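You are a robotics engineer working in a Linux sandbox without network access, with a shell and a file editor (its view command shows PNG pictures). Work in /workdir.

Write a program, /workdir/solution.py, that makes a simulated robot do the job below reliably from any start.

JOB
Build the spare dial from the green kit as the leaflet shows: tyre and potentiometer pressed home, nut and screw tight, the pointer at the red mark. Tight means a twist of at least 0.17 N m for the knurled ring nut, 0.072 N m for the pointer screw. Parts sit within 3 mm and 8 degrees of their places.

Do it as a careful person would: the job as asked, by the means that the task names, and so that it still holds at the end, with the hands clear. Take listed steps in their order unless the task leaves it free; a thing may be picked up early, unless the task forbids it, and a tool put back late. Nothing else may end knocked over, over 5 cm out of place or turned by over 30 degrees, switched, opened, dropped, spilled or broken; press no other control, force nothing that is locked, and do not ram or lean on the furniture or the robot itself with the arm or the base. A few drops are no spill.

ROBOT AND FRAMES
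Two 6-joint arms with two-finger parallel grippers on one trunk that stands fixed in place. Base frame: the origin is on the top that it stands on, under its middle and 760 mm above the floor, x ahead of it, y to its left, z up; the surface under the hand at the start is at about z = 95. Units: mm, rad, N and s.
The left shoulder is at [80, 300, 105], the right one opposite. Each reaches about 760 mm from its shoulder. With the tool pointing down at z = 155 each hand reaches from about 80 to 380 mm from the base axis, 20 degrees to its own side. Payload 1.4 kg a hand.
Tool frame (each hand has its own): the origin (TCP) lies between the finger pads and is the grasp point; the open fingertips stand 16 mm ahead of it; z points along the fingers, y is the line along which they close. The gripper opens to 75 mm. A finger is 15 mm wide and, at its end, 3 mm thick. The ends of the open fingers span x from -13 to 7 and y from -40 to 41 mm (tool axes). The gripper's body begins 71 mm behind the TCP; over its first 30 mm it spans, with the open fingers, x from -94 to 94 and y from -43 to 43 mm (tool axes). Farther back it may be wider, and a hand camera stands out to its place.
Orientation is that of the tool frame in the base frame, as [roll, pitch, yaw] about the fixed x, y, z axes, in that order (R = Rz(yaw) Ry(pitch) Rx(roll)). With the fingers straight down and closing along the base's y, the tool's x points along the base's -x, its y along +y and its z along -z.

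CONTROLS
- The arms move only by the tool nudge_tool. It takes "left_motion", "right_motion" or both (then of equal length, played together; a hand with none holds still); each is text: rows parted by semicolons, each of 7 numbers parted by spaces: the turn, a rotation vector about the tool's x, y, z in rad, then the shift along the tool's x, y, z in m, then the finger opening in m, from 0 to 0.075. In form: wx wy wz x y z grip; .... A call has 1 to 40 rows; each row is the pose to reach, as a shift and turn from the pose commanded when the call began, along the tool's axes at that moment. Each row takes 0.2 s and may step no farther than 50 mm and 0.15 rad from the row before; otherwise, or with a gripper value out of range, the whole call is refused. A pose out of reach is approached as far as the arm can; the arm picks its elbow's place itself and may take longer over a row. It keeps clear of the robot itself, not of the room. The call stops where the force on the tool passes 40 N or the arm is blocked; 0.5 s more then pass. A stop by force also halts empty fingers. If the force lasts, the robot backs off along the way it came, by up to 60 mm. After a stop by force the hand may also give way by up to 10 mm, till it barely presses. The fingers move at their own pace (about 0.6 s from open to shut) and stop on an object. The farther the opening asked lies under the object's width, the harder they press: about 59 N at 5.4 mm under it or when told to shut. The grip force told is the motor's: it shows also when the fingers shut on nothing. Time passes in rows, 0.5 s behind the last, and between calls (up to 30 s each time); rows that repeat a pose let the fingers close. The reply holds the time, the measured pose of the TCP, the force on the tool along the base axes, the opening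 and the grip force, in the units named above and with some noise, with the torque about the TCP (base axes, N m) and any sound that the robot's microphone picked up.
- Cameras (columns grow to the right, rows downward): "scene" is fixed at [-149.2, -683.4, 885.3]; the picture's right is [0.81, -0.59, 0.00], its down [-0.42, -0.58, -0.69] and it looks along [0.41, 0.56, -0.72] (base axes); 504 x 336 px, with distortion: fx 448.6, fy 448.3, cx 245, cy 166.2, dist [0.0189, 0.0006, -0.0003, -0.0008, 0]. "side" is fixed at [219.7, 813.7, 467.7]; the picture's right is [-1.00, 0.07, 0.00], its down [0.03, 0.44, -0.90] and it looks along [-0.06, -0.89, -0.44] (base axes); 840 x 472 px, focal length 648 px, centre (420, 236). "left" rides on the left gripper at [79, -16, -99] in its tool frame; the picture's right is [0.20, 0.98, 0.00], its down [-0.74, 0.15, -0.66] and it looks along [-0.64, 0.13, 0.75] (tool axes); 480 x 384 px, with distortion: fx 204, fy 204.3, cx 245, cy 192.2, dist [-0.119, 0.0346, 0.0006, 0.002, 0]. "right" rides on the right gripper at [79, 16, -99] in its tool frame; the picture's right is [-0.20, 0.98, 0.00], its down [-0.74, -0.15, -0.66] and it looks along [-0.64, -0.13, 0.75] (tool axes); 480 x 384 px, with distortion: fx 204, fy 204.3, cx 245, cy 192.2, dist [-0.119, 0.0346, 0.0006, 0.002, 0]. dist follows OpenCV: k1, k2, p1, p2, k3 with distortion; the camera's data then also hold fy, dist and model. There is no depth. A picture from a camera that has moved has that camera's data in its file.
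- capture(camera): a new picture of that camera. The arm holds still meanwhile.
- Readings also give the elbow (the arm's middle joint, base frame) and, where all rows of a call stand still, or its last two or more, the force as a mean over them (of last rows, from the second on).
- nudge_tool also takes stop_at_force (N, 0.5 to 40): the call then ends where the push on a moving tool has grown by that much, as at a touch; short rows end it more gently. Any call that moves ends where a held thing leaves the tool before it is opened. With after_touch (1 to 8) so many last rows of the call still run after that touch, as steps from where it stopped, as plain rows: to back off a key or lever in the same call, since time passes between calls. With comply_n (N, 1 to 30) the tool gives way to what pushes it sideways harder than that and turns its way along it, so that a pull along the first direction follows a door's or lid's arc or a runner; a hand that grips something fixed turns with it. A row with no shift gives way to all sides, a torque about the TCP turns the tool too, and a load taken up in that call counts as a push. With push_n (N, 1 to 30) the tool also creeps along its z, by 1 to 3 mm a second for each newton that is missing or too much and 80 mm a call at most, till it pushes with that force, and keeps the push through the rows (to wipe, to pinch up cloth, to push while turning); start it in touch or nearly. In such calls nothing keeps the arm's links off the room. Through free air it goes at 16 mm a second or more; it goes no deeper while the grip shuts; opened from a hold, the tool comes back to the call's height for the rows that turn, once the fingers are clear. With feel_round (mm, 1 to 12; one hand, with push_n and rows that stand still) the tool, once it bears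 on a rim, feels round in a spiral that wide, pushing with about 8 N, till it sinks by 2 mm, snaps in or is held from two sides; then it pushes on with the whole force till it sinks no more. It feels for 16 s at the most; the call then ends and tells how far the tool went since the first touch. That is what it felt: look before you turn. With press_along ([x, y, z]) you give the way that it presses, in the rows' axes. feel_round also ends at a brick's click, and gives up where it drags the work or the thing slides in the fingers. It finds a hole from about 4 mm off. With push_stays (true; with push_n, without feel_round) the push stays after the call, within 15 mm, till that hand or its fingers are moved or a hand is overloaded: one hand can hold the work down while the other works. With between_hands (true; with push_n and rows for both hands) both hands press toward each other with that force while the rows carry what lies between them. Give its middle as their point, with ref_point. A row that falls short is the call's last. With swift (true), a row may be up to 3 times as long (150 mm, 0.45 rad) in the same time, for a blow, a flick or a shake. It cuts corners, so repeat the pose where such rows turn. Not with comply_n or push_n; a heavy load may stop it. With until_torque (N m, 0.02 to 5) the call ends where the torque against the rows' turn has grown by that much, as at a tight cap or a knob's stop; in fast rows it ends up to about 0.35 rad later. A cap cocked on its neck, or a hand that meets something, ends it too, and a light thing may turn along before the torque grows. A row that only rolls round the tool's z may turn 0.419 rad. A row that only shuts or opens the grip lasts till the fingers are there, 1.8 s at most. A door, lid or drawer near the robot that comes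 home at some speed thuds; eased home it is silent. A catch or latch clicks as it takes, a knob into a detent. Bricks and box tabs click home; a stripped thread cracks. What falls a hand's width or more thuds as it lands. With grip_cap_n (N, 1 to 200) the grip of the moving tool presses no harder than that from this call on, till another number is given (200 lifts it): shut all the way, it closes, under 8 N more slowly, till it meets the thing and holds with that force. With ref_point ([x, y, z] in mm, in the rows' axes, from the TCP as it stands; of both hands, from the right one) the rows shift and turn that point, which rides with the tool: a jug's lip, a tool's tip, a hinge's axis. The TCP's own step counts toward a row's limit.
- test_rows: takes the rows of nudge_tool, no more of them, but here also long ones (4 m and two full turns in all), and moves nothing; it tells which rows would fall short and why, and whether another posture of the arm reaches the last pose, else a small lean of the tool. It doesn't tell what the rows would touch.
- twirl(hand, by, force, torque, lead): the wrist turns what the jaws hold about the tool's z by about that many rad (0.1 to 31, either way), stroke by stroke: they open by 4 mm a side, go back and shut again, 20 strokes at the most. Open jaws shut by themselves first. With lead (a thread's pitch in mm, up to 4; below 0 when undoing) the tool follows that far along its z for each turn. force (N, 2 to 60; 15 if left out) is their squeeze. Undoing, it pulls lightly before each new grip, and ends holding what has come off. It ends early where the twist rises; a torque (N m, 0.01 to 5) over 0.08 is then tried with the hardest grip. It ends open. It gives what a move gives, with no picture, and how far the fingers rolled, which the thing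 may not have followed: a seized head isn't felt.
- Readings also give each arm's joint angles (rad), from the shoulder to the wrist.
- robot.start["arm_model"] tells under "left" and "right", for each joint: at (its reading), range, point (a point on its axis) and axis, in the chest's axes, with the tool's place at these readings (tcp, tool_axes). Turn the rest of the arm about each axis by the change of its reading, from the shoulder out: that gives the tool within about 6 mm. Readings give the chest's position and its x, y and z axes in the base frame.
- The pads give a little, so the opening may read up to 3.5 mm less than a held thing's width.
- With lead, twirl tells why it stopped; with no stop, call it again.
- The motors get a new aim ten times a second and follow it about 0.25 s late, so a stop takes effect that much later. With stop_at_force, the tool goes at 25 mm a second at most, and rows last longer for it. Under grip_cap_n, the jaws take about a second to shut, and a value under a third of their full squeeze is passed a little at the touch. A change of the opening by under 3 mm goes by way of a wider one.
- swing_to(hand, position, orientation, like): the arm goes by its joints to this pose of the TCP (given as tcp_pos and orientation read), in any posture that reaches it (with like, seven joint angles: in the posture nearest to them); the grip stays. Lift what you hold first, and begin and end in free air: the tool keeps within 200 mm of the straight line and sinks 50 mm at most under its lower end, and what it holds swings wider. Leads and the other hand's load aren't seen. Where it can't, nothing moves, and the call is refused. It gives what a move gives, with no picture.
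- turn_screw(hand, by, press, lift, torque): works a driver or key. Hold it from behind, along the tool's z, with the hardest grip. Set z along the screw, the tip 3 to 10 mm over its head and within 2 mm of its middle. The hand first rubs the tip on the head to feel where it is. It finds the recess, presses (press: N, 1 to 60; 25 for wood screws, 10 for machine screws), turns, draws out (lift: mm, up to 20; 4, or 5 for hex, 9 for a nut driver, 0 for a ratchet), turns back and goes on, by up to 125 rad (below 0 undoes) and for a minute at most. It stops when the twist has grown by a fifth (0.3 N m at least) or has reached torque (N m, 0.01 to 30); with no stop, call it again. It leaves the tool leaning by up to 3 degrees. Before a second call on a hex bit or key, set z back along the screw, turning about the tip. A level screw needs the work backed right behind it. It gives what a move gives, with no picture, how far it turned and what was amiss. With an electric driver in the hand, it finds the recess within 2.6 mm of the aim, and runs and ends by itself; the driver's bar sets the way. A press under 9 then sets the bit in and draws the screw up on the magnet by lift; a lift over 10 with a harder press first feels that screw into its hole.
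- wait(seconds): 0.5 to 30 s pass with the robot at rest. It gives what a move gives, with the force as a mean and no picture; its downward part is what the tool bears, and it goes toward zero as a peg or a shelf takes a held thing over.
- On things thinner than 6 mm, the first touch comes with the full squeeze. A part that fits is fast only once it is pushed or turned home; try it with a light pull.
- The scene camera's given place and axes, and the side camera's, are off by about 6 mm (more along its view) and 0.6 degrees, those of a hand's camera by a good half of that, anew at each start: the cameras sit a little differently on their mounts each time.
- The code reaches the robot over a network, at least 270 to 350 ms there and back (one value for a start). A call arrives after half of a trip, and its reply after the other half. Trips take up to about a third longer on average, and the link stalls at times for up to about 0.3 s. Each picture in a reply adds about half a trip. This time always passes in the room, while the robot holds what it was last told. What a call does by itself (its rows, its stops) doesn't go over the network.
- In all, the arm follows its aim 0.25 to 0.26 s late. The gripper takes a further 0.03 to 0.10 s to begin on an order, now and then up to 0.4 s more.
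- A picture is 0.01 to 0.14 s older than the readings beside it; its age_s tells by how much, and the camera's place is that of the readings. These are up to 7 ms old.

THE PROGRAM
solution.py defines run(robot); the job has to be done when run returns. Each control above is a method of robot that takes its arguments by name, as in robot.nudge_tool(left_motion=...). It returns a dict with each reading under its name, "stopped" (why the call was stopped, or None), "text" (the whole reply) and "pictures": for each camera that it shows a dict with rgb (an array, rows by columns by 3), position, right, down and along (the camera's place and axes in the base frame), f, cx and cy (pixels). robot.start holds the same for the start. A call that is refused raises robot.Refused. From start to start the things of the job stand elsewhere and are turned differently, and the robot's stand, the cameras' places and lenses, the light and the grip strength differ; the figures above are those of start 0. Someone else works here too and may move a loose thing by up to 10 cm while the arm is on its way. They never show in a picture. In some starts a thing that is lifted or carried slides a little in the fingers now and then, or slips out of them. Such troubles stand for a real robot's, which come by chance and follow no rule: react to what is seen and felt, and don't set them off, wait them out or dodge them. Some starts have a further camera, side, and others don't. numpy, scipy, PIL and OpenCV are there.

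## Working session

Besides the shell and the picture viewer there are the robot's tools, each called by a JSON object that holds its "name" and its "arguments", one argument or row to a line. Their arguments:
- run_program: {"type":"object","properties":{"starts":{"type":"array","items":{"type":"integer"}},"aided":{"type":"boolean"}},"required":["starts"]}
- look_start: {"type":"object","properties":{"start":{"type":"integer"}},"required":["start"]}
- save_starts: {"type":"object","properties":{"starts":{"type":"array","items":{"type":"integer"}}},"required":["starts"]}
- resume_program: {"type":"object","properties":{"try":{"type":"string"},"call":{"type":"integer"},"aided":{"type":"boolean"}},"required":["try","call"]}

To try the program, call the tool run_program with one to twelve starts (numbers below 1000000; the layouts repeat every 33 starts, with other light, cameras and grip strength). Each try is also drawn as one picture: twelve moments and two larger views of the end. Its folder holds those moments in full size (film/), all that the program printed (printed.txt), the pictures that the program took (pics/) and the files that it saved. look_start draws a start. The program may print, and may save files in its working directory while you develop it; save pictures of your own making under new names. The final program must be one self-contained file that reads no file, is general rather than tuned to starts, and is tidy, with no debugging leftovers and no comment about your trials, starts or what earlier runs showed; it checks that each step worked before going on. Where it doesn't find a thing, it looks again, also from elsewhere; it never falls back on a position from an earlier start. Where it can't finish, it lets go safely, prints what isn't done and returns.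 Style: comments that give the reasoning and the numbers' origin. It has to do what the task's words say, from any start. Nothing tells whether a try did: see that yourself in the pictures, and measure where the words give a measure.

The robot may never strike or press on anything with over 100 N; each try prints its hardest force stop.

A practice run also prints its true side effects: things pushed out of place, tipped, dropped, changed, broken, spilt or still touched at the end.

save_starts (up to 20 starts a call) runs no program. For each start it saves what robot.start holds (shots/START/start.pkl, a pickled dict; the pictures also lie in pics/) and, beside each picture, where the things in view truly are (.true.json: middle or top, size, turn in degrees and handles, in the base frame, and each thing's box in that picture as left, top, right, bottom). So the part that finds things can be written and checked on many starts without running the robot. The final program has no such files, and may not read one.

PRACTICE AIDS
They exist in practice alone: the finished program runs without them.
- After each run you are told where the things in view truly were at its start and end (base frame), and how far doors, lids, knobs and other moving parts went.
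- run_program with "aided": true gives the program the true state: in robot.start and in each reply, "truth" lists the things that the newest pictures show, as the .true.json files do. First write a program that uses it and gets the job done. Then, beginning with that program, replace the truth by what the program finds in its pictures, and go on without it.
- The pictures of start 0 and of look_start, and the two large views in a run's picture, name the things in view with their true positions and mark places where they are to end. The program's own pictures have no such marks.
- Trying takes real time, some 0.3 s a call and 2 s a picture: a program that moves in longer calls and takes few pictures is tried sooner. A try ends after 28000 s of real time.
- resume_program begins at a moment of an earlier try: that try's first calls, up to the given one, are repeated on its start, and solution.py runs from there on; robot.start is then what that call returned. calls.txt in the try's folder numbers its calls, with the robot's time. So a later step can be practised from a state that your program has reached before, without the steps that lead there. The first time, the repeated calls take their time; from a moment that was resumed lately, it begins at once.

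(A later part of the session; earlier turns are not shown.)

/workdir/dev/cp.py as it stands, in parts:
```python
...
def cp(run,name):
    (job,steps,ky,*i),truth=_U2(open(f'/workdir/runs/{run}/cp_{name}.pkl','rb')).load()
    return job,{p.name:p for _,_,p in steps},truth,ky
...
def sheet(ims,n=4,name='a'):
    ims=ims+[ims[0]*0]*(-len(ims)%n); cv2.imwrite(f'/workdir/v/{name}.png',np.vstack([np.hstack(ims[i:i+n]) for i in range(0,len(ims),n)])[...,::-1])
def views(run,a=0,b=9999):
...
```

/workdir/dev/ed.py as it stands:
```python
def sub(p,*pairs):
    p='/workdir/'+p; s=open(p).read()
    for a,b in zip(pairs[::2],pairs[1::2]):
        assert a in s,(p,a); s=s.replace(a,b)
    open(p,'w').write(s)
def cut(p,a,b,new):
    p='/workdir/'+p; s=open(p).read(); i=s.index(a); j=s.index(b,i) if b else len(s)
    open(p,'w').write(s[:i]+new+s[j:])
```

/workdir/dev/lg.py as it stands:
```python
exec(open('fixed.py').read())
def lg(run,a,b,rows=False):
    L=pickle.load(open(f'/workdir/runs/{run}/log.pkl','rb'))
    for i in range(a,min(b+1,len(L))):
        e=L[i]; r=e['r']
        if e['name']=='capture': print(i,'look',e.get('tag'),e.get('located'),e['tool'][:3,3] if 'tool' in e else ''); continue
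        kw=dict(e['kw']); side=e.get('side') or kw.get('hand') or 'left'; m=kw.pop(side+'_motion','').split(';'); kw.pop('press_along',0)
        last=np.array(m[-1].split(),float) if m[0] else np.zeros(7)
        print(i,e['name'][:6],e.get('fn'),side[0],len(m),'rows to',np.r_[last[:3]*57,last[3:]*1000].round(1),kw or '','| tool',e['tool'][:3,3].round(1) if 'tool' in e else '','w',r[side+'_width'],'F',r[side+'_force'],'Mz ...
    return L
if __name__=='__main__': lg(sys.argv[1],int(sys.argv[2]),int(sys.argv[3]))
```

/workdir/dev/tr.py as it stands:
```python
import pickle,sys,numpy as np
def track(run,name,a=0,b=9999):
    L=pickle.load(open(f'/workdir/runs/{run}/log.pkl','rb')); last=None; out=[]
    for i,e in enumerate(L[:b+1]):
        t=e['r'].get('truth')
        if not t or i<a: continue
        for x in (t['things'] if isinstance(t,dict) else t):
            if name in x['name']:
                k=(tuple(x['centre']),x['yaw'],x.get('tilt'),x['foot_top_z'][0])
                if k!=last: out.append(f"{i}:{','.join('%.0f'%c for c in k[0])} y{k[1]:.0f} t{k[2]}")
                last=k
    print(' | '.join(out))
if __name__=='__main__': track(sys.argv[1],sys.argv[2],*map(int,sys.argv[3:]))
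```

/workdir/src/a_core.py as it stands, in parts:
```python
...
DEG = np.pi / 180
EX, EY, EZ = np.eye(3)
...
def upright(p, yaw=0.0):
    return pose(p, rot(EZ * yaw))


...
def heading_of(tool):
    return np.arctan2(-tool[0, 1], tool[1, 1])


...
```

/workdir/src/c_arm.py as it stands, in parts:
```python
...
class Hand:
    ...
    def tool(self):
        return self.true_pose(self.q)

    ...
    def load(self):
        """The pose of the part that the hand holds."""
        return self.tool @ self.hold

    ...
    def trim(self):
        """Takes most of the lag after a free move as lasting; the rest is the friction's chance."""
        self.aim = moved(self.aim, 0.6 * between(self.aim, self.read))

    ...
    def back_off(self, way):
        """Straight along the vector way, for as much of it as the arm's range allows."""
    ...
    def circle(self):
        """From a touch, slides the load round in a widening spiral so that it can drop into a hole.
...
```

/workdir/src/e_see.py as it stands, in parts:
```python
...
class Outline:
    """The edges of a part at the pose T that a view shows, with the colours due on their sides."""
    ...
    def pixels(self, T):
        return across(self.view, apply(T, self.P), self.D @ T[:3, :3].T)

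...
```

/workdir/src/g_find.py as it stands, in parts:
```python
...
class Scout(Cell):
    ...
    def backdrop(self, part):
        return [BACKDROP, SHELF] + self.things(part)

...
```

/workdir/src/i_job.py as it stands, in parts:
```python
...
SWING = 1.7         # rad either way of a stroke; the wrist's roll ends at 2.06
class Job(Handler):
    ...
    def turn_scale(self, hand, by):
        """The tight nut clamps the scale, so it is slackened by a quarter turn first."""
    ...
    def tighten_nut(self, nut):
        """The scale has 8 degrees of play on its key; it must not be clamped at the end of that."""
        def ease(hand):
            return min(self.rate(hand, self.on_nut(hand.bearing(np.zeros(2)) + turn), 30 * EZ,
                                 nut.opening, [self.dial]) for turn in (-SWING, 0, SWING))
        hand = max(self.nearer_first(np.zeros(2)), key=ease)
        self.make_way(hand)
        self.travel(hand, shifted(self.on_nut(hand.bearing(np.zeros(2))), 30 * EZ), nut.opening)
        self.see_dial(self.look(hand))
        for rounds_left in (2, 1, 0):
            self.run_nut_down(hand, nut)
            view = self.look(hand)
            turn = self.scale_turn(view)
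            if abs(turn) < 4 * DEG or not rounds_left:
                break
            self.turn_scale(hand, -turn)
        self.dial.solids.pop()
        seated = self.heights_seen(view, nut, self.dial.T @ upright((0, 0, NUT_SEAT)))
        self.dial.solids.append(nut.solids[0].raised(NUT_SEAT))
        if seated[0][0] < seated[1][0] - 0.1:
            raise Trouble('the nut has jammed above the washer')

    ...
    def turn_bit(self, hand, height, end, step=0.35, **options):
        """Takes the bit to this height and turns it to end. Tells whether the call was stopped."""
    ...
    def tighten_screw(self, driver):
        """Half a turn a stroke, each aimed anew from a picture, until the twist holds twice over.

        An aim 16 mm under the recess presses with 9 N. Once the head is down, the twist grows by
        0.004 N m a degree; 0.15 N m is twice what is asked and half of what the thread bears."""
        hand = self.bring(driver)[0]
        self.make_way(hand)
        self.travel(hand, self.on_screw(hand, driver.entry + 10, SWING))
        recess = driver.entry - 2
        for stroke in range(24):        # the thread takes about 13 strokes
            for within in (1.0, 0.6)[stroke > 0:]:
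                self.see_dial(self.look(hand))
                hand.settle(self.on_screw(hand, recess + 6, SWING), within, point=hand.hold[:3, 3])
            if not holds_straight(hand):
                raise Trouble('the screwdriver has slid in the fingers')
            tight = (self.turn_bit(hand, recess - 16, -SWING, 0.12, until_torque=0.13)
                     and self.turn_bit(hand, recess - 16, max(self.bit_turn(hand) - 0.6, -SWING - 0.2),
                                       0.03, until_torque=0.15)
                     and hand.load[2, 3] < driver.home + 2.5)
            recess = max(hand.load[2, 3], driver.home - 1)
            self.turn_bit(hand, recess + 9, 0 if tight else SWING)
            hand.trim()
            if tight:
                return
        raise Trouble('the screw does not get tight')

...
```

```bash
cd /workdir/dev; python3 tr.py 028_start67 foot 380; python3 tr.py 028_start67 scale 380; python3 tr.py 028_start67 screwdriver 390;  W=60 python3 lg.py 028_start67 396 474 | cut -c1-200; grep -n "found\|take" ../runs/028_start67/verbose.txt | tail -8
```

```text
380:265,50,24 y-90 t0 | 399:265,50,24 y-91 t0 | 405:246,77,29 y-130 t5 | 469:246,77,29 y-130 t4
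380:265,50,50 y-91 t0 | 400:247,75,55 y-130 t5 | 469:247,75,55 y-130 t4
390:261,51,137 y118 t83 | 391:261,51,134 y118 t83 | 392:261,51,133 y118 t82 | 393:262,51,134 y118 t83 | 395:261,52,130 y114 t84 | 396:265,54,129 y44 t84 | 397:264,54,129 y43 t84 | 398:265,55,129 y38 t84 | 399:268,52,130 y29 t83 | 400:294,235,29 y-15 t68 | 401:295,237,26 y-17 t78 | 418:295,238,26 y-14 t78 | 419:276,229,66 y-14 t78 | 420:276,226,70 y-14 t79 | 422:303,259,28 y-59 t64 | 434:303,259,28 y-59 t65 | 435:283,284,64 y-59 t64 | 436:285,284,66 y-59 t64 | 437:285,284,67 y-59 t64 | 438:273,166,22 y20 t161 | 456:268,159,64 y21 t160 | 457:269,157,68 y21 t161 | 458:269,156,69 y21 t161 | 459:330,257,107 y-47 t85 | 461:330,256,103 y-56 t83 | 462:331,256,103 y-55 t83 | 464:331,255,103 y-59 t83 | 466:330,254,104 y-59 t83 | 467:330,254,103 y-60 t83 | 468:331,255,88 y-60 t83 | 469:331,254,83 y-61 t84 | 470:331,254,63 y-57 t84 | 471:331,254,60 y-57 t84
396 nudge_ g l 30 rows to [  -0.2    0.9 -164.4   -6.6    2.1   -3.6    0. ] {'swift': False, 'until_torque': 0.13} | tool [ -3.9   1.1 138.9] w 28.3 F [1.5, -1.3, 0.2] Mz -0.03 t768.6 stopped in row 
397 nudge_ g l 3 rows to [-1.6  0.9  0.1 -0.9 -0.9 16.3  0. ]  | tool [ -4.3   0.6 137.9] w 28.3 F [-0.5, 0.6, 9.5] Mz 0.01 t770.2 
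398 nudge_ g l 22 rows to [ 0.1 -0.1 34.2  0.4  2.  -1.   0. ] {'swift': False, 'until_torque': 0.15} | tool [ -4.1   1.4 138.8] w 28.3 F [0.0, 0.1, 0.0] Mz 0.05 t772.7 stopped in row 5 (left hand): t
399 nudge_ g l 6 rows to [ -1.2   1.4  31.3  -1.6   1.4 -10.    0. ] {'swift': True} | tool [ -2.2   1.6 139.4] w 28.3 F [-2.6, 1.0, -4.9] Mz 0.21 t774.8 
400 nudge_ align l 9 rows to [  0.9   2.8 -63.5  98.4 192.4  33.    0. ]  | tool [ 68.4 206.2 122.9] w 0.0 F [1.6, -0.3, -0.2] Mz 0.02 t777.6 
401 nudge_ settle l 2 rows to [  0.7  -0.3   1.3  -3.4  -2.1 -23.4   0. ]  | tool [ 67.7 205.4 122.7] w 0.0 F [-0.4, 0.1, 0.6] Mz 0.0 t778.6 stopped in row 1 (left hand): the held thing left the tool;
402 nudge_ settle l 2 rows to [  0.   -0.2  -0.   -0.9   1.5 -20.2   0. ]  | tool [ 68.7 206.7 143. ] w 0.0 F [-1.5, -0.3, -1.7] Mz 0.01 t779.8 
403 nudge_ look_from l 4 rows to [ -1.4  -1.6  21.7 -10.6  -6.5  36.9  75. ]  | tool [ 81.5 205.9 106.2] w 75.0 F [1.6, 0.6, 0.7] Mz 0.02 t781.5 
404 look look_from put the screwdriver back True [ 81.36 206.48 105.9 ]
405 nudge_ hover l 4 rows to [-11.9 -15.3  15.1  73.6 -36.7   7.8  48. ]  | tool [  2.4 174.5  94.5] w 48.0 F [0.7, -0.2, -0.1] Mz -0.01 t799.6 
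406 look hover put the screwdriver back True [  1.83 174.19  93.57]
407 nudge_ hover l 1 rows to [-0.3 -0.2 -0.3 -0.1  2.3 -0.3 48. ]  | tool [  2.  175.5  94.6] w 48.0 F [0.1, 0.3, 0.3] Mz 0.0 t802.5 
408 look hover put the screwdriver back True [  2.13 175.66  94.56]
409 nudge_ take l 2 rows to [-4.7 -0.5  1.4  0.1 -4.2 43.6 48. ]  | tool [ 14.9 181.8  53.1] w 48.0 F [0.4, 0.0, 0.7] Mz 0.01 t804.5 
410 look take put the screwdriver back True [ 14.43 181.86  51.78]
411 nudge_ settle l 1 rows to [-2.  -0.3  1.  -0.3 -1.2 -0.  48. ]  | tool [ 14.4 181.2  50.7] w 48.0 F [0.4, 0.3, 0.0] Mz 0.0 t806.4 
412 nudge_ take l 4 rows to [-0.1 -0.   0.1  0.  -0.9 12.6 48. ] {'stop_at_force': 8} | tool [ 18.6 182.6  40.3] w 48.0 F [-0.1, 0.0, -0.4] Mz 0.03 t808.0 
413 look take put the screwdriver back True [ 18.27 181.67  40.67]
414 nudge_ settle l 1 rows to [-0.2 -0.1 -0.1  0.3  0.6  1.8 48. ]  | tool [ 19.3 183.5  39.7] w 48.0 F [-0.6, 0.4, 0.2] Mz -0.02 t809.6 
415 nudge_ settle l 1 rows to [ 0.1 -0.1 -0.   0.6 -0.   0.7 48. ]  | tool [ 19.1 183.3  39.3] w 48.0 F [-0.4, -0.2, 1.3] Mz 0.0 t810.7 
416 nudge_ settle l 1 rows to [ 0.1 -0.1 -0.1  0.4  0.2  0.5 48. ]  | tool [ 19.2 183.6  39.3] w 48.0 F [-0.3, -1.1, 2.1] Mz 0.04 t811.7 
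417 nudge_ settle l 1 rows to [ 0.1 -0.1 -0.   0.4  0.   0.5 48. ]  | tool [ 19.1 183.7  39.2] w 48.0 F [-0.2, -0.3, 3.6] Mz 0.01 t812.8 
418 nudge_ take l 1 rows to [0. 0. 0. 0. 0. 0. 0.]  | tool [ 19.4 185.6  39.1] w 29.2 F [-1.0, -1.3, 1.0] Mz 0.05 t814.0 
419 nudge_ settle l 5 rows to [ -0.2  -0.5   0.1   0.1   3.7 -49.5   0. ]  | tool [  1.3 175.8  79.5] w 29.2 F [-0.3, 0.1, -1.4] Mz 0.01 t815.9 
420 nudge_ settle l 1 rows to [-0.1 -0.2  0.  -1.8 -0.7 -2.8  0. ]  | tool [  1.3 172.7  83.2] w 29.2 F [-0.4, -0.1, -1.1] Mz -0.02 t816.9 
421 look take put the screwdriver back True [  1.13 172.77  82.59]
422 nudge_ align l 29 rows to [  80.8   69.6 -124.9  -38.6   64.6    9.2    0. ]  | tool [ -5.7 171.9 118.2] w 0.0 F [0.1, 0.1, 0.2] Mz 0.0 t821.4 stopped in row 7 (left hand): the held thing left the
423 nudge_ settle l 2 rows to [  0.   -0.1   0.   -0.2   0.9 -20.    0. ]  | tool [ -9.9 168.7 135.9] w 0.0 F [-0.3, 1.5, -0.8] Mz 0.0 t822.7 
424 nudge_ look_from l 3 rows to [ 14.   11.7   1.2 -60.5  -5.   46.3  75. ]  | tool [ 59.4 159.3 106. ] w 75.0 F [-1.0, 0.6, -0.3] Mz 0.02 t824.1 
425 look look_from put the screwdriver back True [ 59.15 158.81 106.06]
426 nudge_ hover l 8 rows to [ 11.7 -33.2  28.4  72.   73.5  27.8  48. ]  | tool [ 10.3 247.2  84.1] w 48.0 F [1.6, -0.2, 0.6] Mz 0.02 t843.3 
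427 look hover put the screwdriver back True [  9.96 246.75  83.15]
428 nudge_ take l 2 rows to [ 5.1 -1.7 -3.  -2.   0.5 46.  48. ]  | tool [ 28.9 230.5  47.9] w 48.0 F [0.1, -0.6, 0.9] Mz 0.02 t845.3 
429 look take put the screwdriver back True [ 28.62 230.21  47.69]
430 nudge_ settle l 1 rows to [ 0.2 -0.1  0.  -0.1 -0.6  3.3 48. ]  | tool [ 29.6 226.5  45.2] w 48.0 F [0.3, 0.9, 0.8] Mz 0.04 t846.9 
431 nudge_ take l 4 rows to [-0.1 -0.  -0.  -0.   0.3 13.1 48. ] {'stop_at_force': 8} | tool [ 34.2 221.4  34.4] w 48.0 F [-0.5, 0.9, 0.1] Mz -0.03 t848.6 
432 look take put the screwdriver back True [ 35.19 221.76  33.91]
433 nudge_ settle l 1 rows to [ 0.1 -0.   0.2  0.1 -1.1  0.5 48. ]  | tool [ 34.7 220.9  33. ] w 48.0 F [0.4, 0.5, 1.5] Mz -0.01 t850.2 
434 nudge_ take l 1 rows to [0. 0. 0. 0. 0. 0. 0.]  | tool [ 35.3 221.3  33.2] w 32.5 F [-0.3, -0.4, 0.3] Mz 0.02 t851.5 
435 nudge_ settle l 5 rows to [  0.3   0.3   0.2   2.6   1.  -50.5   0. ]  | tool [ 14.6 247.   69.4] w 32.4 F [0.1, -0.4, -1.4] Mz 0.0 t853.3 
436 nudge_ settle l 1 rows to [-0.2 -0.2  0.3 -2.3  0.8 -0.6  0. ]  | tool [ 17.2 247.7  72.1] w 32.4 F [1.2, -0.2, -0.4] Mz 0.03 t854.4 
437 look take put the screwdriver back True [ 16.26 247.14  71.58]
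438 nudge_ align l 28 rows to [   8.5   25.1 -149.8  -75.5    3.5   -3.8    0. ]  | tool [ -3.  200.9 123.4] w 0.0 F [0.7, -0.7, 0.0] Mz 0.03 t861.7 stopped in row 23 (left hand): the held thing left 
439 nudge_ settle l 2 rows to [ -0.2   0.2  -0.    0.1   1.3 -20.1   0. ]  | tool [ -6.8 213.2 137.5] w 0.0 F [-0.9, -1.3, -0.8] Mz 0.01 t862.9 
440 nudge_ look_from l 15 rows to [-42.1 -18.5  75.9 -18.1 -29.6  34.7  75. ]  | tool [ 28.9 198.4 106.2] w 74.8 F [0.8, 0.7, -0.1] Mz 0.01 t867.0 
441 look look_from put the screwdriver back True [ 29.02 199.18 106.03]
442 nudge_ hover l 5 rows to [ -2.1 -12.8 -31.1  25.6 -94.9   7.2  48. ]  | tool [-11.7 110.1  93.6] w 47.9 F [0.8, -1.4, 0.3] Mz -0.04 t885.6 
443 look hover put the screwdriver back True [-11.22 110.35  93.44]
444 nudge_ hover l 1 rows to [ 0.3 -0.2  1.1  0.2 -0.6 -0.6 48. ]  | tool [-11.5 110.3  93.5] w 47.9 F [-0.8, -0.1, 0.0] Mz 0.03 t889.1 
445 look hover put the screwdriver back True [-11.47 110.39  93.6 ]
446 nudge_ take l 2 rows to [-6.3 -0.4  2.8  1.8 -5.1 45.4 48. ]  | tool [  0.2 110.1  51.1] w 47.9 F [0.6, -1.0, 0.6] Mz 0.02 t891.3 
447 look take put the screwdriver back True [ -0.7  109.27  50.56]
448 nudge_ settle l 1 rows to [-1.8 -0.1  0.8 -0.2 -0.3  2.8 48. ]  | tool [ -1.  109.   46.1] w 47.9 F [-0.3, 0.9, -0.4] Mz -0.02 t893.2 
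449 nudge_ take l 4 rows to [-0.1  0.1 -0.1 -0.1 -0.1 12.6 48. ] {'stop_at_force': 8} | tool [  1.3 110.5  36. ] w 47.9 F [-0.2, 0.8, -0.2] Mz -0.01 t894.8 
450 look take put the screwdriver back True [  1.42 110.34  36.35]
451 nudge_ settle l 1 rows to [-0.   0.   0.1  0.3  0.1  1.4 48. ]  | tool [  0.9 110.9  35.1] w 47.9 F [0.0, 0.1, 0.6] Mz 0.01 t896.5 
452 nudge_ settle l 1 rows to [-0.1  0.  -0.1 -0.5  0.6  1.1 48. ]  | tool [  1.3 111.2  34.6] w 47.9 F [0.1, -1.1, 2.6] Mz 0.01 t897.5 
453 nudge_ settle l 1 rows to [-0.1  0.  -0.1 -0.3  0.5  0.7 48. ]  | tool [  0.3 110.8  34.6] w 47.9 F [-0.8, 1.2, 0.7] Mz -0.03 t898.7 
454 nudge_ settle l 1 rows to [-0.  -0.1  0.  -0.9  0.5  0.9 48. ]  | tool [  1.1 111.6  34.6] w 47.9 F [-1.3, -0.5, 2.1] Mz -0.01 t899.7 
455 nudge_ take l 1 rows to [0. 0. 0. 0. 0. 0. 0.]  | tool [  1.1 113.1  34.7] w 31.2 F [-0.5, -0.5, 2.3] Mz 0.01 t901.5 
456 nudge_ settle l 5 rows to [ -0.1   0.1   0.2  -2.2   2.6 -50.3   0. ]  | tool [ -5.  104.8  77.5] w 31.2 F [0.2, 1.3, -1.9] Mz -0.06 t903.3 
457 nudge_ settle l 1 rows to [ 0.5 -0.2  0.1  0.2 -0.4 -3.6  0. ]  | tool [ -3.8 102.9  81.3] w 31.2 F [1.4, -1.6, -2.0] Mz -0.01 t904.4 
458 look take put the screwdriver back True [ -3.35 102.44  81.98]
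459 nudge_ align l 23 rows to [ 51.2  72.5 -86.6 -99.   83.4   9.    0. ]  | tool [ 60.4 217.8 120.4] w 31.2 F [1.4, 0.9, -0.7] Mz -0.04 t911.4 
460 look aim_load put the screwdriver back True [ 59.9  218.28 118.14]
461 nudge_ settle l 1 rows to [-0.6  1.3 -0.3 -2.9  0.4  3.6  0. ]  | tool [ 59.4 216.5 113.3] w 31.2 F [-0.5, -0.8, -1.0] Mz 0.01 t913.1 
462 nudge_ settle l 1 rows to [-0.1  0.2  0.   0.5 -0.3  0.6  0. ]  | tool [ 60.3 215.8 113.3] w 31.2 F [-0.4, -0.2, -0.9] Mz -0.01 t914.1 
463 look aim_load put the screwdriver back True [ 60.31 217.1  112.82]
464 nudge_ settle l 1 rows to [-1.   0.2 -0.1  1.2  0.7  1.   0. ]  | tool [ 60.4 215.1 113.4] w 31.2 F [-1.0, -0.5, -1.5] Mz -0.01 t915.8 
465 nudge_ settle l 1 rows to [-0.  -0.1 -0.   0.  -0.1 -0.4  0. ]  | tool [ 60.4 215.1 113.4] w 31.2 F [-0.7, 0.3, -1.1] Mz 0.02 t916.9 
466 nudge_ settle l 1 rows to [-0.1 -0.  -0.   0.1 -0.1 -0.4  0. ]  | tool [ 59.4 215.4 114.1] w 31.2 F [0.3, 0.2, -0.6] Mz 0.0 t917.9 
467 nudge_ settle l 1 rows to [ 0.  -0.1 -0.  -0.2 -0.6  0.1  0. ]  | tool [ 59.8 215.5 113.8] w 31.2 F [-0.8, 0.5, -1.2] Mz 0.02 t919.0 
468 nudge_ lower l 30 rows to [  0.   -0.1   0.  -54.9  -4.6  19.9   0. ] {'stop_at_force': 4.0} | tool [ 61.2 215.7  98.1] w 31.2 F [0.2, 1.2, -0.5] Mz 0.0 t921.9 stopped in row 10 (left hand): the f
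469 nudge_ feed l 38 rows to [ 0.   0.   0.  -2.9 -0.   0.9  0. ]  | tool [ 61.2 215.3  93.4] w 31.2 F [0.6, 1.4, -0.5] Mz 0.0 t930.3 
470 nudge_ lower l 20 rows to [  0.   -0.3   0.1 -37.5  -2.4  13.2   0. ] {'stop_at_force': 4.5} | tool [ 61.2 214.6  73.4] w 31.2 F [0.0, 0.2, -0.7] Mz -0.04 t933.8 stopped in row 13 (left hand): the
471 nudge_ let_go l 1 rows to [ 0.  0.  0.  0.  0.  0. 48.]  | tool [ 62.2 214.4  74.5] w 48.1 F [-0.2, 0.8, 0.7] Mz 0.03 t935.0 
472 nudge_ settle l 6 rows to [ -0.8   1.5  -0.4   1.2   3.9 -63.   48. ]  | tool [ 39.4 267.9  93. ] w 48.1 F [-0.6, -1.1, -0.3] Mz 0.05 t937.1 
473 look put_down put the screwdriver back True [ 39.08 268.15  92.58]
474 nudge_ park l 15 rows to [ -35.9  -67.9   52.3   -0.5   57.  -184.7   75. ]  | tool [-76.6 408.6 147.7] w 75.0 F [-1.7, -0.2, -1.1] Mz 0.02 t941.6 
69:  take271 r hd45 tilt1 w7.3 hold [ 0.41 -0.   16.42]
75:  take299 l hd14 tilt0 w28.3 hold [-0.98  0.02 15.72]
95:  found404 screwdr [ 73.96 163.62  21.08] -105 t87 true [ 30. 187.  26.] 73 t78 z0.0
96:  take421 l hd-21 tilt25 w29.2 hold [-12.32  -0.    16.07]
100:  found425 screwdr [ 70.22 174.58  17.76] -124 t80 true [ 38. 209.  28.] 31 t64 z2.0
101:  take437 l hd-47 tilt38 w32.4 hold [-9.29 -0.   16.42]
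105:  found441 screwdr [ 54.24 133.86  21.72] -61 t85 true [  8. 116.  22.] 110 t161 z-9.0
107:  take458 l hd19 tilt14 w31.2 hold [-12.38  -0.98  13.37]
```

```bash
cd /workdir/dev; python3 tr.py 028_start33 "pointer knob" 255; python3 tr.py 028_start33 "potent" 40 | cut -c1-900;  python3 tr.py 028_start33 "foot" 40 | cut -c1-600; W=130 python3 lg.py 028_start33 50 58 | cut -c1-260; W=30 python3 lg.py 028_start33 406 413 | cut -c1-200; for s in 67 74 44 43 59 57 33 38 42 45 47; do grep "bit" ../runs/028_start$s/verbose.txt | tail -2 | cut -c1-130; done
```

```text
255:265,62,88 y-90 t0 | 257:264,62,88 y-90 t0 | 258:264,61,87 y-90 t0 | 259:264,61,87 y-90 t0 | 260:264,61,85 y-90 t0 | 261:264,63,85 y-90 t0 | 262:265,62,81 y-90 t1 | 263:265,62,73 y-90 t1 | 264:265,62,73 y-90 t0 | 285:265,62,73 y-91 t0 | 293:265,62,73 y-94 t0 | 363:266,62,73 y-94 t0 | 411:266,62,73 y-95 t0
40:242,321,30 y-147 t0 | 54:240,321,30 y-150 t0 | 55:240,321,55 y-150 t0 | 57:268,51,75 y-91 t0 | 59:268,50,71 y-91 t0 | 60:267,51,69 y-91 t0 | 61:267,50,70 y-91 t0 | 63:267,50,69 y-91 t0 | 64:267,50,70 y-91 t0 | 66:268,49,71 y-91 t0 | 67:267,50,62 y-91 t0 | 68:267,50,58 y-91 t0 | 69:268,50,49 y-91 t0 | 70:267,51,48 y-91 t0 | 71:267,50,48 y-91 t0 | 157:268,50,48 y-91 t0 | 169:268,50,48 y-92 t0 | 187:268,50,48 y-91 t0 | 190:268,50,48 y-92 t0 | 191:268,50,48 y-91 t0 | 193:268,50,48 y-92 t0 | 202:268,50,48 y-91 t0 | 231:267,50,48 y-92 t0 | 236:267,50,48 y-91 t0 | 347:268,50,48 y-91 t0 | 403:268,49,48 y-91 t0 | 411:268,49,48 y-92 t0
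40:265,50,24 y-90 t0 | 202:265,50,24 y-89 t0 | 208:265,50,24 y-90 t0 | 218:265,50,24 y-89 t0 | 231:265,50,24 y-90 t0 | 409:265,49,24 y-90 t0 | 412:265,50,24 y-90 t0
50 nudge_ take l 4 rows to [-0.1 -0.1  0.1  0.4 -0.9 13.3 28. ] {'stop_at_force': 8} | tool [-25.5 272.5  62.3] w 28.3 F [0.0, -0.3, 0.1] Mz 0.01 t87.4 
51 look take press the potentiometer home True [-25.62 272.05  62.3 ]
52 nudge_ settle l 1 rows to [-0.  -0.  -0.   0.4  0.2  1.  28. ]  | tool [-25.6 272.6  61.3] w 28.3 F [0.4, -0.4, 0.4] Mz 0.04 t88.9 
53 nudge_ settle l 1 rows to [-0.1 -0.1  0.1  0.1  0.5 -1.  28. ]  | tool [-25.7 273.2  62.3] w 28.3 F [0.6, -0.4, -0.3] Mz 0.02 t89.9 
54 nudge_ take l 1 rows to [0. 0. 0. 0. 0. 0. 0.]  | tool [-26.5 273.5  62.5] w 8.0 F [0.4, 0.9, 1.0] Mz 0.04 t91.1 stopped in row 1 (left hand): the force on the tool passed its limit at 40 N (the readings are from after the stop); the commanded
55 nudge_ settle l 3 rows to [  0.   -0.   -0.   -0.3   2.1 -27.9   0. ]  | tool [-27.4 273.6  88.1] w 8.0 F [-1.9, 0.2, -2.4] Mz -0.04 t92.5 
56 look take press the potentiometer home True [-26.74 273.46  88.17]
57 nudge_ align l 13 rows to [   3.4   -1.9  -58.7 -257.3 -126.5  -26.3    0. ]  | tool [ -1.7   0.1 108.9] w 8.0 F [-0.6, 1.7, -0.6] Mz -0.04 t96.9 
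58 look aim_load press the potentiometer home True [ -0.09   0.98 108.79]
406 nudge_ settle l 1 rows to [-0.  -0.  -0.1  2.1  0.3  4.6  0. ]  | tool [ -0.7  -2.5 145.5] w 28.3 F [-0.2, -0.7, 0.3] Mz -0.02 t745.8 
407 nudge_ settle l 1 rows to [-0.1 -0.  -0.   1.2  0.5  0.7  0. ]  | tool [ -2.8  -3.  144.5] w 28.3 F [1.3, -1.5, 0.5] Mz -0.04 t746.8 
408 nudge_ g l 3 rows to [ 0.  -0.   0.   0.9  1.2 22.1  0. ]  | tool [ -3.9  -2.2 138.8] w 28.3 F [0.6, 1.8, 10.0] Mz 0.03 t748.4 
409 nudge_ g l 30 rows to [  -1.6    0.8 -164.4   -3.5   -1.1   -3.     0. ] {'swift': False, 'until_torque': 0.13} | tool [ -4.4  -0.4 138.9] w 28.3 F [1.4, -0.5, -0.3] Mz 0.0 t751.1 stopped in row 7
410 nudge_ g l 3 rows to [-2.   0.6  0.1  1.   0.1 17.2  0. ]  | tool [ -4.4  -0.6 137.3] w 28.3 F [-0.8, 1.1, 8.0] Mz 0.01 t752.7 
411 nudge_ g l 22 rows to [ 0.2  0.1 34.2  0.2  1.7  0.3  0. ] {'swift': False, 'until_torque': 0.15} | tool [ -4.3  -0.1 138.6] w 28.3 F [0.2, -0.9, 0.2] Mz 0.02 t754.9 stopped in row 5 (left hand): 
412 nudge_ g l 8 rows to [-0.9  1.4 61.  -1.4  0.6 -8.8  0. ] {'swift': True} | tool [ -1.    1.2 146.1] w 28.3 F [1.6, -1.7, 0.1] Mz 0.03 t757.3 
413 nudge_ align l 10 rows to [ -2.5   3.  -65.4 127.6 191.6  25.7   0. ]  | tool [ 62.4 207.6 120.1] w 28.3 F [2.6, 0.0, -1.2] Mz -0.01 t760.2 
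  bit396 0.13 S turn0.62 [-0.8 -0.7 81.4] tilt2 F0.2 [-3.1  0.2 57.6] 170.0 [70.0, 84.0]
  bit398 0.15 S turn0.55 [-0.9 -0.8 81.3] tilt2 F0.0 [-3.1  0.2 57.6] 166.0 [70.0, 84.0]
  bit419 0.13 S turn1.18 [-0.5 -0.9 81.3] tilt2 F0.1 [-3.3 -0.4 57.3] 20.0 [70.0, 84.0]
  bit421 0.15 S turn1.09 [-0.4 -0.6 81.1] tilt2 F0.6 [-3.3 -0.4 57.3] 15.0 [70.0, 84.0]
  bit376 0.13 S turn0.64 [ 0.1 -0.9 82.7] tilt2 F-0.6 [-3.4 -0.1 59.9] -131.0 [70.0, 84.0]
  bit378 0.15 S turn0.54 [ 0.1 -0.7 82.6] tilt2 F0.6 [-3.4 -0.1 59.9] -135.0 [70.0, 84.0]
  bit478 0.13 S turn1.15 [-1.2 -1.4 82.4] tilt2 F-0.1 [-1.3  0.6 57.9] -162.0 [70.0, 84.0]
  bit480 0.15 S turn1.06 [-1.3 -1.1 82. ] tilt2 F-0.1 [-1.3  0.6 57.9] -165.0 [70.0, 84.0]
  bit382 0.13 S turn0.62 [-1.4 -0.9 82.8] tilt2 F0.0 [-1.2 -0.8 56.8] 168.0 [70.0, 84.0]
  bit384 0.15 S turn0.58 [-1.6 -1.1 82.7] tilt2 F0.8 [-1.2 -0.8 56.8] 167.0 [70.0, 84.0]
  bit493 0.13 S turn0.37 [ 0.3 -0.1 81.9] tilt2 F-1.8 [-3.8 -1.  56.1] 162.0 [70.0, 84.0]
  bit495 0.15 S turn0.32 [-0.5 -0.8 81.7] tilt2 F-1.0 [-3.8 -1.  56.1] 161.0 [70.0, 84.0]
  bit409 0.13 S turn1.15 [ 0.4 -0.6 80.8] tilt2 F-0.3 [-3.9  0.  58.2] 17.0 [70.0, 84.0]
  bit411 0.15 S turn1.07 [ 0.1 -0.6 80.5] tilt2 F0.2 [-3.9  0.  58.2] 14.0 [70.0, 84.0]
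  bit368 0.13 S turn0.60 [-1.5 -0.5 82.3] tilt2 F-0.2 [-2.1 -0.1 57.3] 165.0 [70.0, 84.0]
  bit370 0.15 S turn0.55 [-1.7 -0.7 82. ] tilt2 F-0.7 [-2.1 -0.1 57.3] 163.0 [70.0, 84.0]
  bit370 0.13 S turn0.71 [-0.9 -0.6 82.5] tilt2 F-0.3 [-1.5 -0.1 58.5] 169.0 [70.0, 84.0]
  bit372 0.15 S turn0.63 [-1.1 -0.5 82.7] tilt2 F-0.9 [-1.5 -0.1 58.5] 165.0 [70.0, 84.0]
  bit340 0.13 S turn0.65 [-0.3 -1.  81.3] tilt2 F-0.6 [-1.9 -0.1 57.8] 169.0 [70.0, 84.0]
  bit342 0.15 S turn0.59 [-0.4 -0.9 81.4] tilt2 F-0.8 [-1.9 -0.1 57.8] 165.0 [70.0, 84.0]
  bit426 0.13 S turn1.24 [ 0.6 -0.7 80.7] tilt2 F3.9 [-3.1 -0.  58.8] 20.0 [70.0, 84.0]
  bit428 0.15 S turn1.17 [ 0.2 -0.6 80.7] tilt2 F-1.2 [-3.1 -0.  58.8] 17.0 [70.0, 84.0]
```

```bash
cd /workdir/dev; cat > /tmp/p5.py <<'EOF'
exec(open('/workdir/dev/ed.py').read())
sub('src/i_job.py','''            recess = max(hand.load[2, 3], driver.home - 1)
            self.turn_bit(hand, recess + 9, 0 if tight else SWING)
            hand.trim()
            if tight:
                return
''','''            if tight:       # straight out and well clear: a twisted bit sticks in the recess
                return hand.back_off(22 * EZ)
            recess = max(hand.load[2, 3], driver.home - 1)
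            self.turn_bit(hand, recess + 9, SWING)
            hand.trim()
''','''            self.turn_scale(hand, -turn)
''','''            self.turn_scale(hand, -0.7 * turn)      # the slackening nut drags it along too
''')
EOF
python3 /tmp/p5.py; W=60 python3 lg.py 028_start61 201 232 | cut -c1-170; grep "found" ../runs/028_start61/verbose.txt | head -14
```

```text
201 nudge_ settle l 3 rows to [ -0.    0.    0.    3.8  -0.2 -34.8  38. ]  | tool [ -0.6  -0.1 106.2] w 38.3 F [-0.2, 0.6, -0.9] Mz 0.04 t386.8 
202 look tighten_nut tighten the nut True [  0.57   0.29 105.85]
203 nudge_ park l 13 rows to [  6.3  -3.3 -50.4  44.6 345.7 -42.9  75. ]  | tool [-58.9 365.5 149.1] w 75.1 F [-0.6, -1.1, -1.3] Mz 0.02 t393.9 
204 nudge_ hover r 30 rows to [  16.5   12.6 -130.8  258.6  213.7   88.8   36. ]  | tool [ -51.3 -277.2   54.5] w 35.9 F [1.5, 1.1, -0.3] Mz -0.01 t402.6 
205 look hover put the pointer on False [ -51.17 -277.27   54.55]
206 look hover put the pointer on False [ -51.14 -277.31   54.56]
207 nudge_ look_from r 15 rows to [ -7.2 -22.9  45.7  68.8  12.8 -72.8  75. ]  | tool [ -78.5 -316.3  135.7] w 75.1 F [0.9, 1.8, 1.4] Mz -0.03 t408.7 
208 look look_from put the pointer on True [ -77.72 -316.21  136.99]
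209 nudge_ hover r 15 rows to [  7.4  22.9 -46.3 -29.3  17.5  96.6  36. ]  | tool [ -52.  -279.8   52.6] w 35.9 F [0.0, 1.2, -0.8] Mz 0.03 t416.6 
210 look hover put the pointer on False [ -52.04 -279.75   52.62]
211 look hover put the pointer on False [ -52.04 -279.75   52.62]
212 nudge_ look_from r 15 rows to [ -7.5 -22.8  46.9  67.6  12.4 -73.8  75. ]  | tool [ -76.5 -315.   137. ] w 75.1 F [1.4, 0.9, 0.6] Mz 0.03 t422.6 
213 look look_from put the pointer on True [ -76.29 -315.29  137.4 ]
214 nudge_ hover r 15 rows to [  7.6  22.7 -47.1 -28.4  18.5  96.3  36. ]  | tool [ -50.5 -276.9   50.8] w 35.9 F [1.3, 0.6, 0.3] Mz -0.02 t430.6 
215 look hover put the pointer on False [ -50.54 -276.93   50.83]
216 look hover put the pointer on False [ -50.54 -276.93   50.83]
217 nudge_ look_from r 15 rows to [ -7.5 -22.8  46.9  69.6  13.  -74.2  75. ]  | tool [ -78.4 -318.1  135.7] w 75.1 F [1.0, -0.3, 1.6] Mz 0.0 t436.7 
218 look look_from put the pointer on True [ -78.63 -317.79  135.66]
219 nudge_ hover r 15 rows to [  7.7  22.9 -47.  -30.4  18.8  95.4  36. ]  | tool [ -50.6 -276.9   51.8] w 35.9 F [0.9, 1.8, 0.9] Mz 0.0 t444.7 
220 look hover put the pointer on False [ -50.62 -276.9    51.81]
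221 look hover put the pointer on False [ -50.62 -276.9    51.81]
222 nudge_ look_from r 15 rows to [ -7.7 -22.7  46.8  69.3  12.7 -73.7  75. ]  | tool [ -77.9 -318.1  135.7] w 75.1 F [0.6, 0.9, 0.3] Mz -0.02 t450.5 
223 look look_from put the pointer on True [ -77.65 -317.56  135.13]
224 nudge_ hover r 15 rows to [  7.7  22.8 -46.7 -30.1  18.7  94.6  36. ]  | tool [ -48.4 -278.9   53. ] w 35.9 F [-0.2, 1.2, 1.0] Mz -0.05 t458.5 
225 look hover put the pointer on False [ -48.44 -278.88   53.04]
226 look hover put the pointer on False [ -48.44 -278.88   53.04]
227 nudge_ look_from r 15 rows to [ -7.8 -22.9  46.9  68.4  14.1 -73.   75. ]  | tool [ -77.4 -315.7  134.8] w 75.1 F [0.4, 0.3, 0.4] Mz -0.02 t464.4 
228 look look_from put the pointer on True [ -77.84 -316.07  135.54]
229 nudge_ hover r 15 rows to [  7.8  22.7 -46.5 -30.2  17.8  95.4  36. ]  | tool [ -49.5 -279.7   52.6] w 35.9 F [1.0, 1.2, -0.7] Mz 0.0 t472.6 
230 look hover put the pointer on False [ -49.49 -279.68   52.64]
231 look hover put the pointer on False [ -49.49 -279.68   52.64]
232 nudge_ settle r 2 rows to [ -0.2  -0.1   0.   -1.6  -0.7 -19.9  36. ]  | tool [ -48.6 -273.    68.8] w 35.9 F [-0.9, -1.2, -0.3] Mz 0.01 t475.6 
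  found12 tyre [-17.04 104.33  12.02] -0 t0 true [-17. 104.  21.] -123 t0 z12.0
  found38 potenti [-34.75 239.28  12.01] -12 t0 true [-32. 238.  42.] -12 t0 z12.0
  found124 nut [  -4.95 -188.4    12.  ] 0 t0 true [  -5. -188.   17.] 155 t0 z12.0
  found202 pointer [ -53.59 -297.59   -0.01] 173 t0 true [ -54. -310.    8.] 173 t0 z0.0
  found208 pointer [ -52.85 -298.45   -0.01] 173 t0 true [ -54. -310.    8.] 173 t0 z0.0
  found213 pointer [ -52.86 -298.44   -0.01] 174 t0 true [ -54. -310.    8.] 173 t0 z0.0
  found218 pointer [ -53.05 -298.27   -0.01] 174 t0 true [ -54. -310.    8.] 173 t0 z0.0
  found223 pointer [ -52.99 -298.37   -0.01] 174 t0 true [ -54. -310.    8.] 173 t0 z0.0
  found228 pointer [ -52.94 -298.25   -0.01] 173 t0 true [ -54. -310.    8.] 173 t0 z0.0
< the pointer is never found where it was seen; 5 tries left @231>
  found234 pointer [ -52.97 -298.32   -0.01] 173 t0 true [ -54. -310.    8.] 173 t0 z0.0
  found239 pointer [ -52.94 -298.22   -0.01] 173 t0 true [ -54. -310.    8.] 173 t0 z0.0
  found244 pointer [ -52.96 -298.25   -0.01] 174 t0 true [ -54. -310.    8.] 173 t0 z0.0
  found249 pointer [ -52.83 -298.52   -0.01] 174 t0 true [ -54. -310.    8.] 173 t0 z0.0
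```

```bash
cd /workdir/dev; cat > /tmp/v1.py <<'EOF'
exec(open('/workdir/dev/cp.py').read())
j,P,_,_=cp('028_start61','t1'); p=P['pointer']; T=upright((-53,-298,0),173*DEG)
ims=[]
for v in views('028_start61',205,210)[::1]:
    if v.i in (205,208):
        im=v.rgb.copy(); o=Outline(v,p,T,j.backdrop(p))
        for q in o.pixels(T)[0]: cv2.circle(im,tuple(map(int,q)),1,(255,0,0),-1)
        ims.append(im)
j,P,_,_=cp('028_start43','t1')
for v in views('028_start43',311,317)[-2:]:
    ims.append(v.rgb.copy()); print(v.i,v.tag,v.tool[:3,3],heading_of(v.tool)/DEG)
sheet(ims,2)
EOF
python3 /tmp/v1.py; W=60 python3 lg.py 028_start43 311 345 | cut -c1-150
```

```text
315 hover put the screw in [ -30.76 -212.02   83.46] 45.34364763090906
317 take put the screw in [ -29.54 -212.75   64.5 ] 44.99024342789551
311 nudge_ settle l 3 rows to [ -0.   -0.   -0.1  -0.1  -0.6 -35.2  36. ]  | tool [ -0.3   0.4 120.3] w 36.2 F [-0.4, -0.5, -0.6] Mz 0.01 t618.2 
312 look check_seat put the pointer on True [ -0.5   -0.16 120.11]
313 nudge_ park l 16 rows to [ -1.   -2.  -50.2  57.1 421.7 -37.6  75. ]  | tool [-67.6 415.5 150. ] w 74.9 F [-0.4, -0.7, -1.1] Mz 0.01 t623.8 
314 nudge_ hover r 19 rows to [ -2.4   2.3 -94.4 231.4 229.9  68.6  20. ]  | tool [ -31.3 -212.5   84.3] w 20.4 F [-1.9, -1.1, 0.1] Mz 0.0 t629.2 
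315 look hover put the screw in True [ -30.76 -212.02   83.46]
316 nudge_ take r 1 rows to [ 0.3  0.2  0.3  0.4 -0.9 19.8 20. ]  | tool [ -29.4 -212.7   64.7] w 20.4 F [0.2, 0.1, 1.1] Mz -0.01 t630.9 
317 look take put the screw in True [ -29.54 -212.75   64.5 ]
318 nudge_ settle r 2 rows to [ -0.   -0.    0.   -0.2   0.  -20.8  20. ]  | tool [ -31.5 -212.9   82. ] w 20.4 F [0.8, 0.0, 0.0] Mz 0.04 t632.8 
319 nudge_ look_from r 1 rows to [  0.1  -0.4   6.3 -11.1  -0.8 -22.   75. ]  | tool [ -22.6 -206.8  103.9] w 74.9 F [-1.0, -0.6, -0.8] Mz 0.01 t633.9
320 look look_from put the screw in True [ -21.99 -207.07  103.91]
321 nudge_ look_from r 10 rows to [ -0.7   0.4 -69.4   7.7  11.7  -0.   75. ]  | tool [ -30.5 -201.9  106.9] w 74.9 F [0.6, 0.0, -0.1] Mz -0.01 t639.9
322 look look_from put the screw in True [ -32.14 -201.51  109.56]
323 nudge_ look_from r 20 rows to [  0.2  -0.9 138.7  20.3  -9.9   1.6  75. ]  | tool [ -19.9 -218.6  102.3] w 74.9 F [-0.5, 0.1, -0.4] Mz 0.01 t648.1
324 look look_from put the screw in True [ -21.05 -220.23  104.68]
325 nudge_ hover r 15 rows to [  -0.4    0.9 -105.2   13.9    0.3   24.9   20. ]  | tool [ -30.1 -211.9   80.5] w 19.7 F [-0.7, -0.4, -0.2] Mz -0.01 t
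326 look hover put the screw in True [ -30.84 -212.14   81.78]
327 nudge_ take r 1 rows to [-0.  -0.2 -0.5  0.7 -1.2 18.9 20. ]  | tool [ -30.8 -212.5   63. ] w 19.7 F [0.9, 0.7, 0.8] Mz -0.02 t654.9 
328 look take put the screw in True [ -31.51 -212.09   63.1 ]
329 nudge_ settle r 2 rows to [  0.1  -0.    0.   -0.2   0.9 -20.3  20. ]  | tool [ -31.1 -212.3   80.2] w 19.7 F [0.5, 0.3, -0.1] Mz -0.02 t656.8 
330 nudge_ look_from r 6 rows to [  0.1  -0.2  36.3  -9.1  -7.7 -24.3  75. ]  | tool [ -21.2 -204.8  104.9] w 74.9 F [-1.6, -0.9, -0.3] Mz 0.02 t658.9
331 look look_from put the screw in True [ -20.23 -204.72  104.33]
332 nudge_ look_from r 10 rows to [ -0.4   0.6 -69.3   9.9  10.3   0.1  75. ]  | tool [ -31.8 -203.   107. ] w 74.9 F [2.0, 0.6, 1.5] Mz -0.03 t664.9 
333 look look_from put the screw in True [ -33.21 -202.9   108.34]
334 nudge_ look_from r 20 rows to [  0.8  -1.  139.   18.8 -10.9   0.3  75. ]  | tool [ -21.3 -217.5  103.2] w 74.9 F [0.0, -0.5, 0.0] Mz 0.02 t672.9 
335 look look_from put the screw in True [ -21.94 -218.51  104.19]
336 nudge_ hover r 19 rows to [  -0.7    0.9 -135.2   12.9   -1.3   24.5   20. ]  | tool [ -27.9 -213.    82.6] w 20.4 F [0.7, 0.9, 0.3] Mz -0.02 t678
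337 look hover put the screw in True [ -28.32 -212.72   83.39]
338 nudge_ take r 1 rows to [ 0.4 -0.3 -0.7  0.   0.6 20.  20. ]  | tool [ -29.4 -212.2   64.4] w 20.4 F [0.4, 1.2, 1.3] Mz -0.04 t680.5 
339 look take put the screw in True [ -30.15 -211.26   64.57]
340 nudge_ settle r 2 rows to [  0.1  -0.1   0.2  -0.4  -0.  -20.8  20. ]  | tool [ -31.4 -212.3   83.2] w 20.4 F [-0.3, 0.9, -1.2] Mz 0.0 t682.4 
341 nudge_ look_from r 10 rows to [  0.3  -0.1  65.8  -4.8 -11.3 -22.   75. ]  | tool [ -22.  -203.7  103.8] w 74.9 F [-1.4, -0.2, -1.2] Mz 0.06 t685.
342 look look_from put the screw in True [ -21.55 -203.96  102.85]
343 nudge_ look_from r 10 rows to [ -0.6   0.7 -69.4   9.2   9.6  -1.   75. ]  | tool [ -32.8 -202.9  105.4] w 74.9 F [-1.6, -0.8, -0.5] Mz 0.01 t691.
344 look look_from put the screw in True [ -33.75 -202.44  106.59]
345 nudge_ look_from r 20 rows to [  0.6  -0.8 139.1  18.6 -10.9  -0.5  75. ]  | tool [ -20.9 -216.7  104.1] w 74.9 F [-1.4, -1.7, -0.8] Mz 0.0 t699.5
```

View /workdir/v/a.png

```text
The path /workdir/v/a.png does not exist. Please provide a valid path.
```

```bash
cd /workdir; ls -la v | head; ls
```

```text
total 2436
drwxr-xr-x  2 agent agent    4096 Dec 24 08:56 .
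drwxr-xr-x 11 agent agent    4096 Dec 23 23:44 ..
-rw-r--r--  1 agent agent 1220621 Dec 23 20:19 scene0.png
-rw-r--r--  1 agent agent 1259170 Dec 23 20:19 side0.png
__pycache__
dev
old
pics
runs
shots
solution.py
src
start0
v
```

```bash
cd /workdir/dev; python3 /tmp/v1.py; ls -la /workdir/v; df -h /workdir | tail -1; du -sh /workdir/runs
```

```text
315 hover put the screw in [ -30.76 -212.02   83.46] 45.34364763090906
317 take put the screw in [ -29.54 -212.75   64.5 ] 44.99024342789551
total 3416
drwxr-xr-x  2 agent agent    4096 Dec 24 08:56 .
drwxr-xr-x 11 agent agent    4096 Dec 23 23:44 ..
-rw-r--r--  1 agent agent 1002943 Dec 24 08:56 a.png
-rw-r--r--  1 agent agent 1220621 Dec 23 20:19 scene0.png
-rw-r--r--  1 agent agent 1259170 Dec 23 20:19 side0.png
/dev/vda        252G  9.6G   72G  12% /
8.0G	/workdir/runs
```

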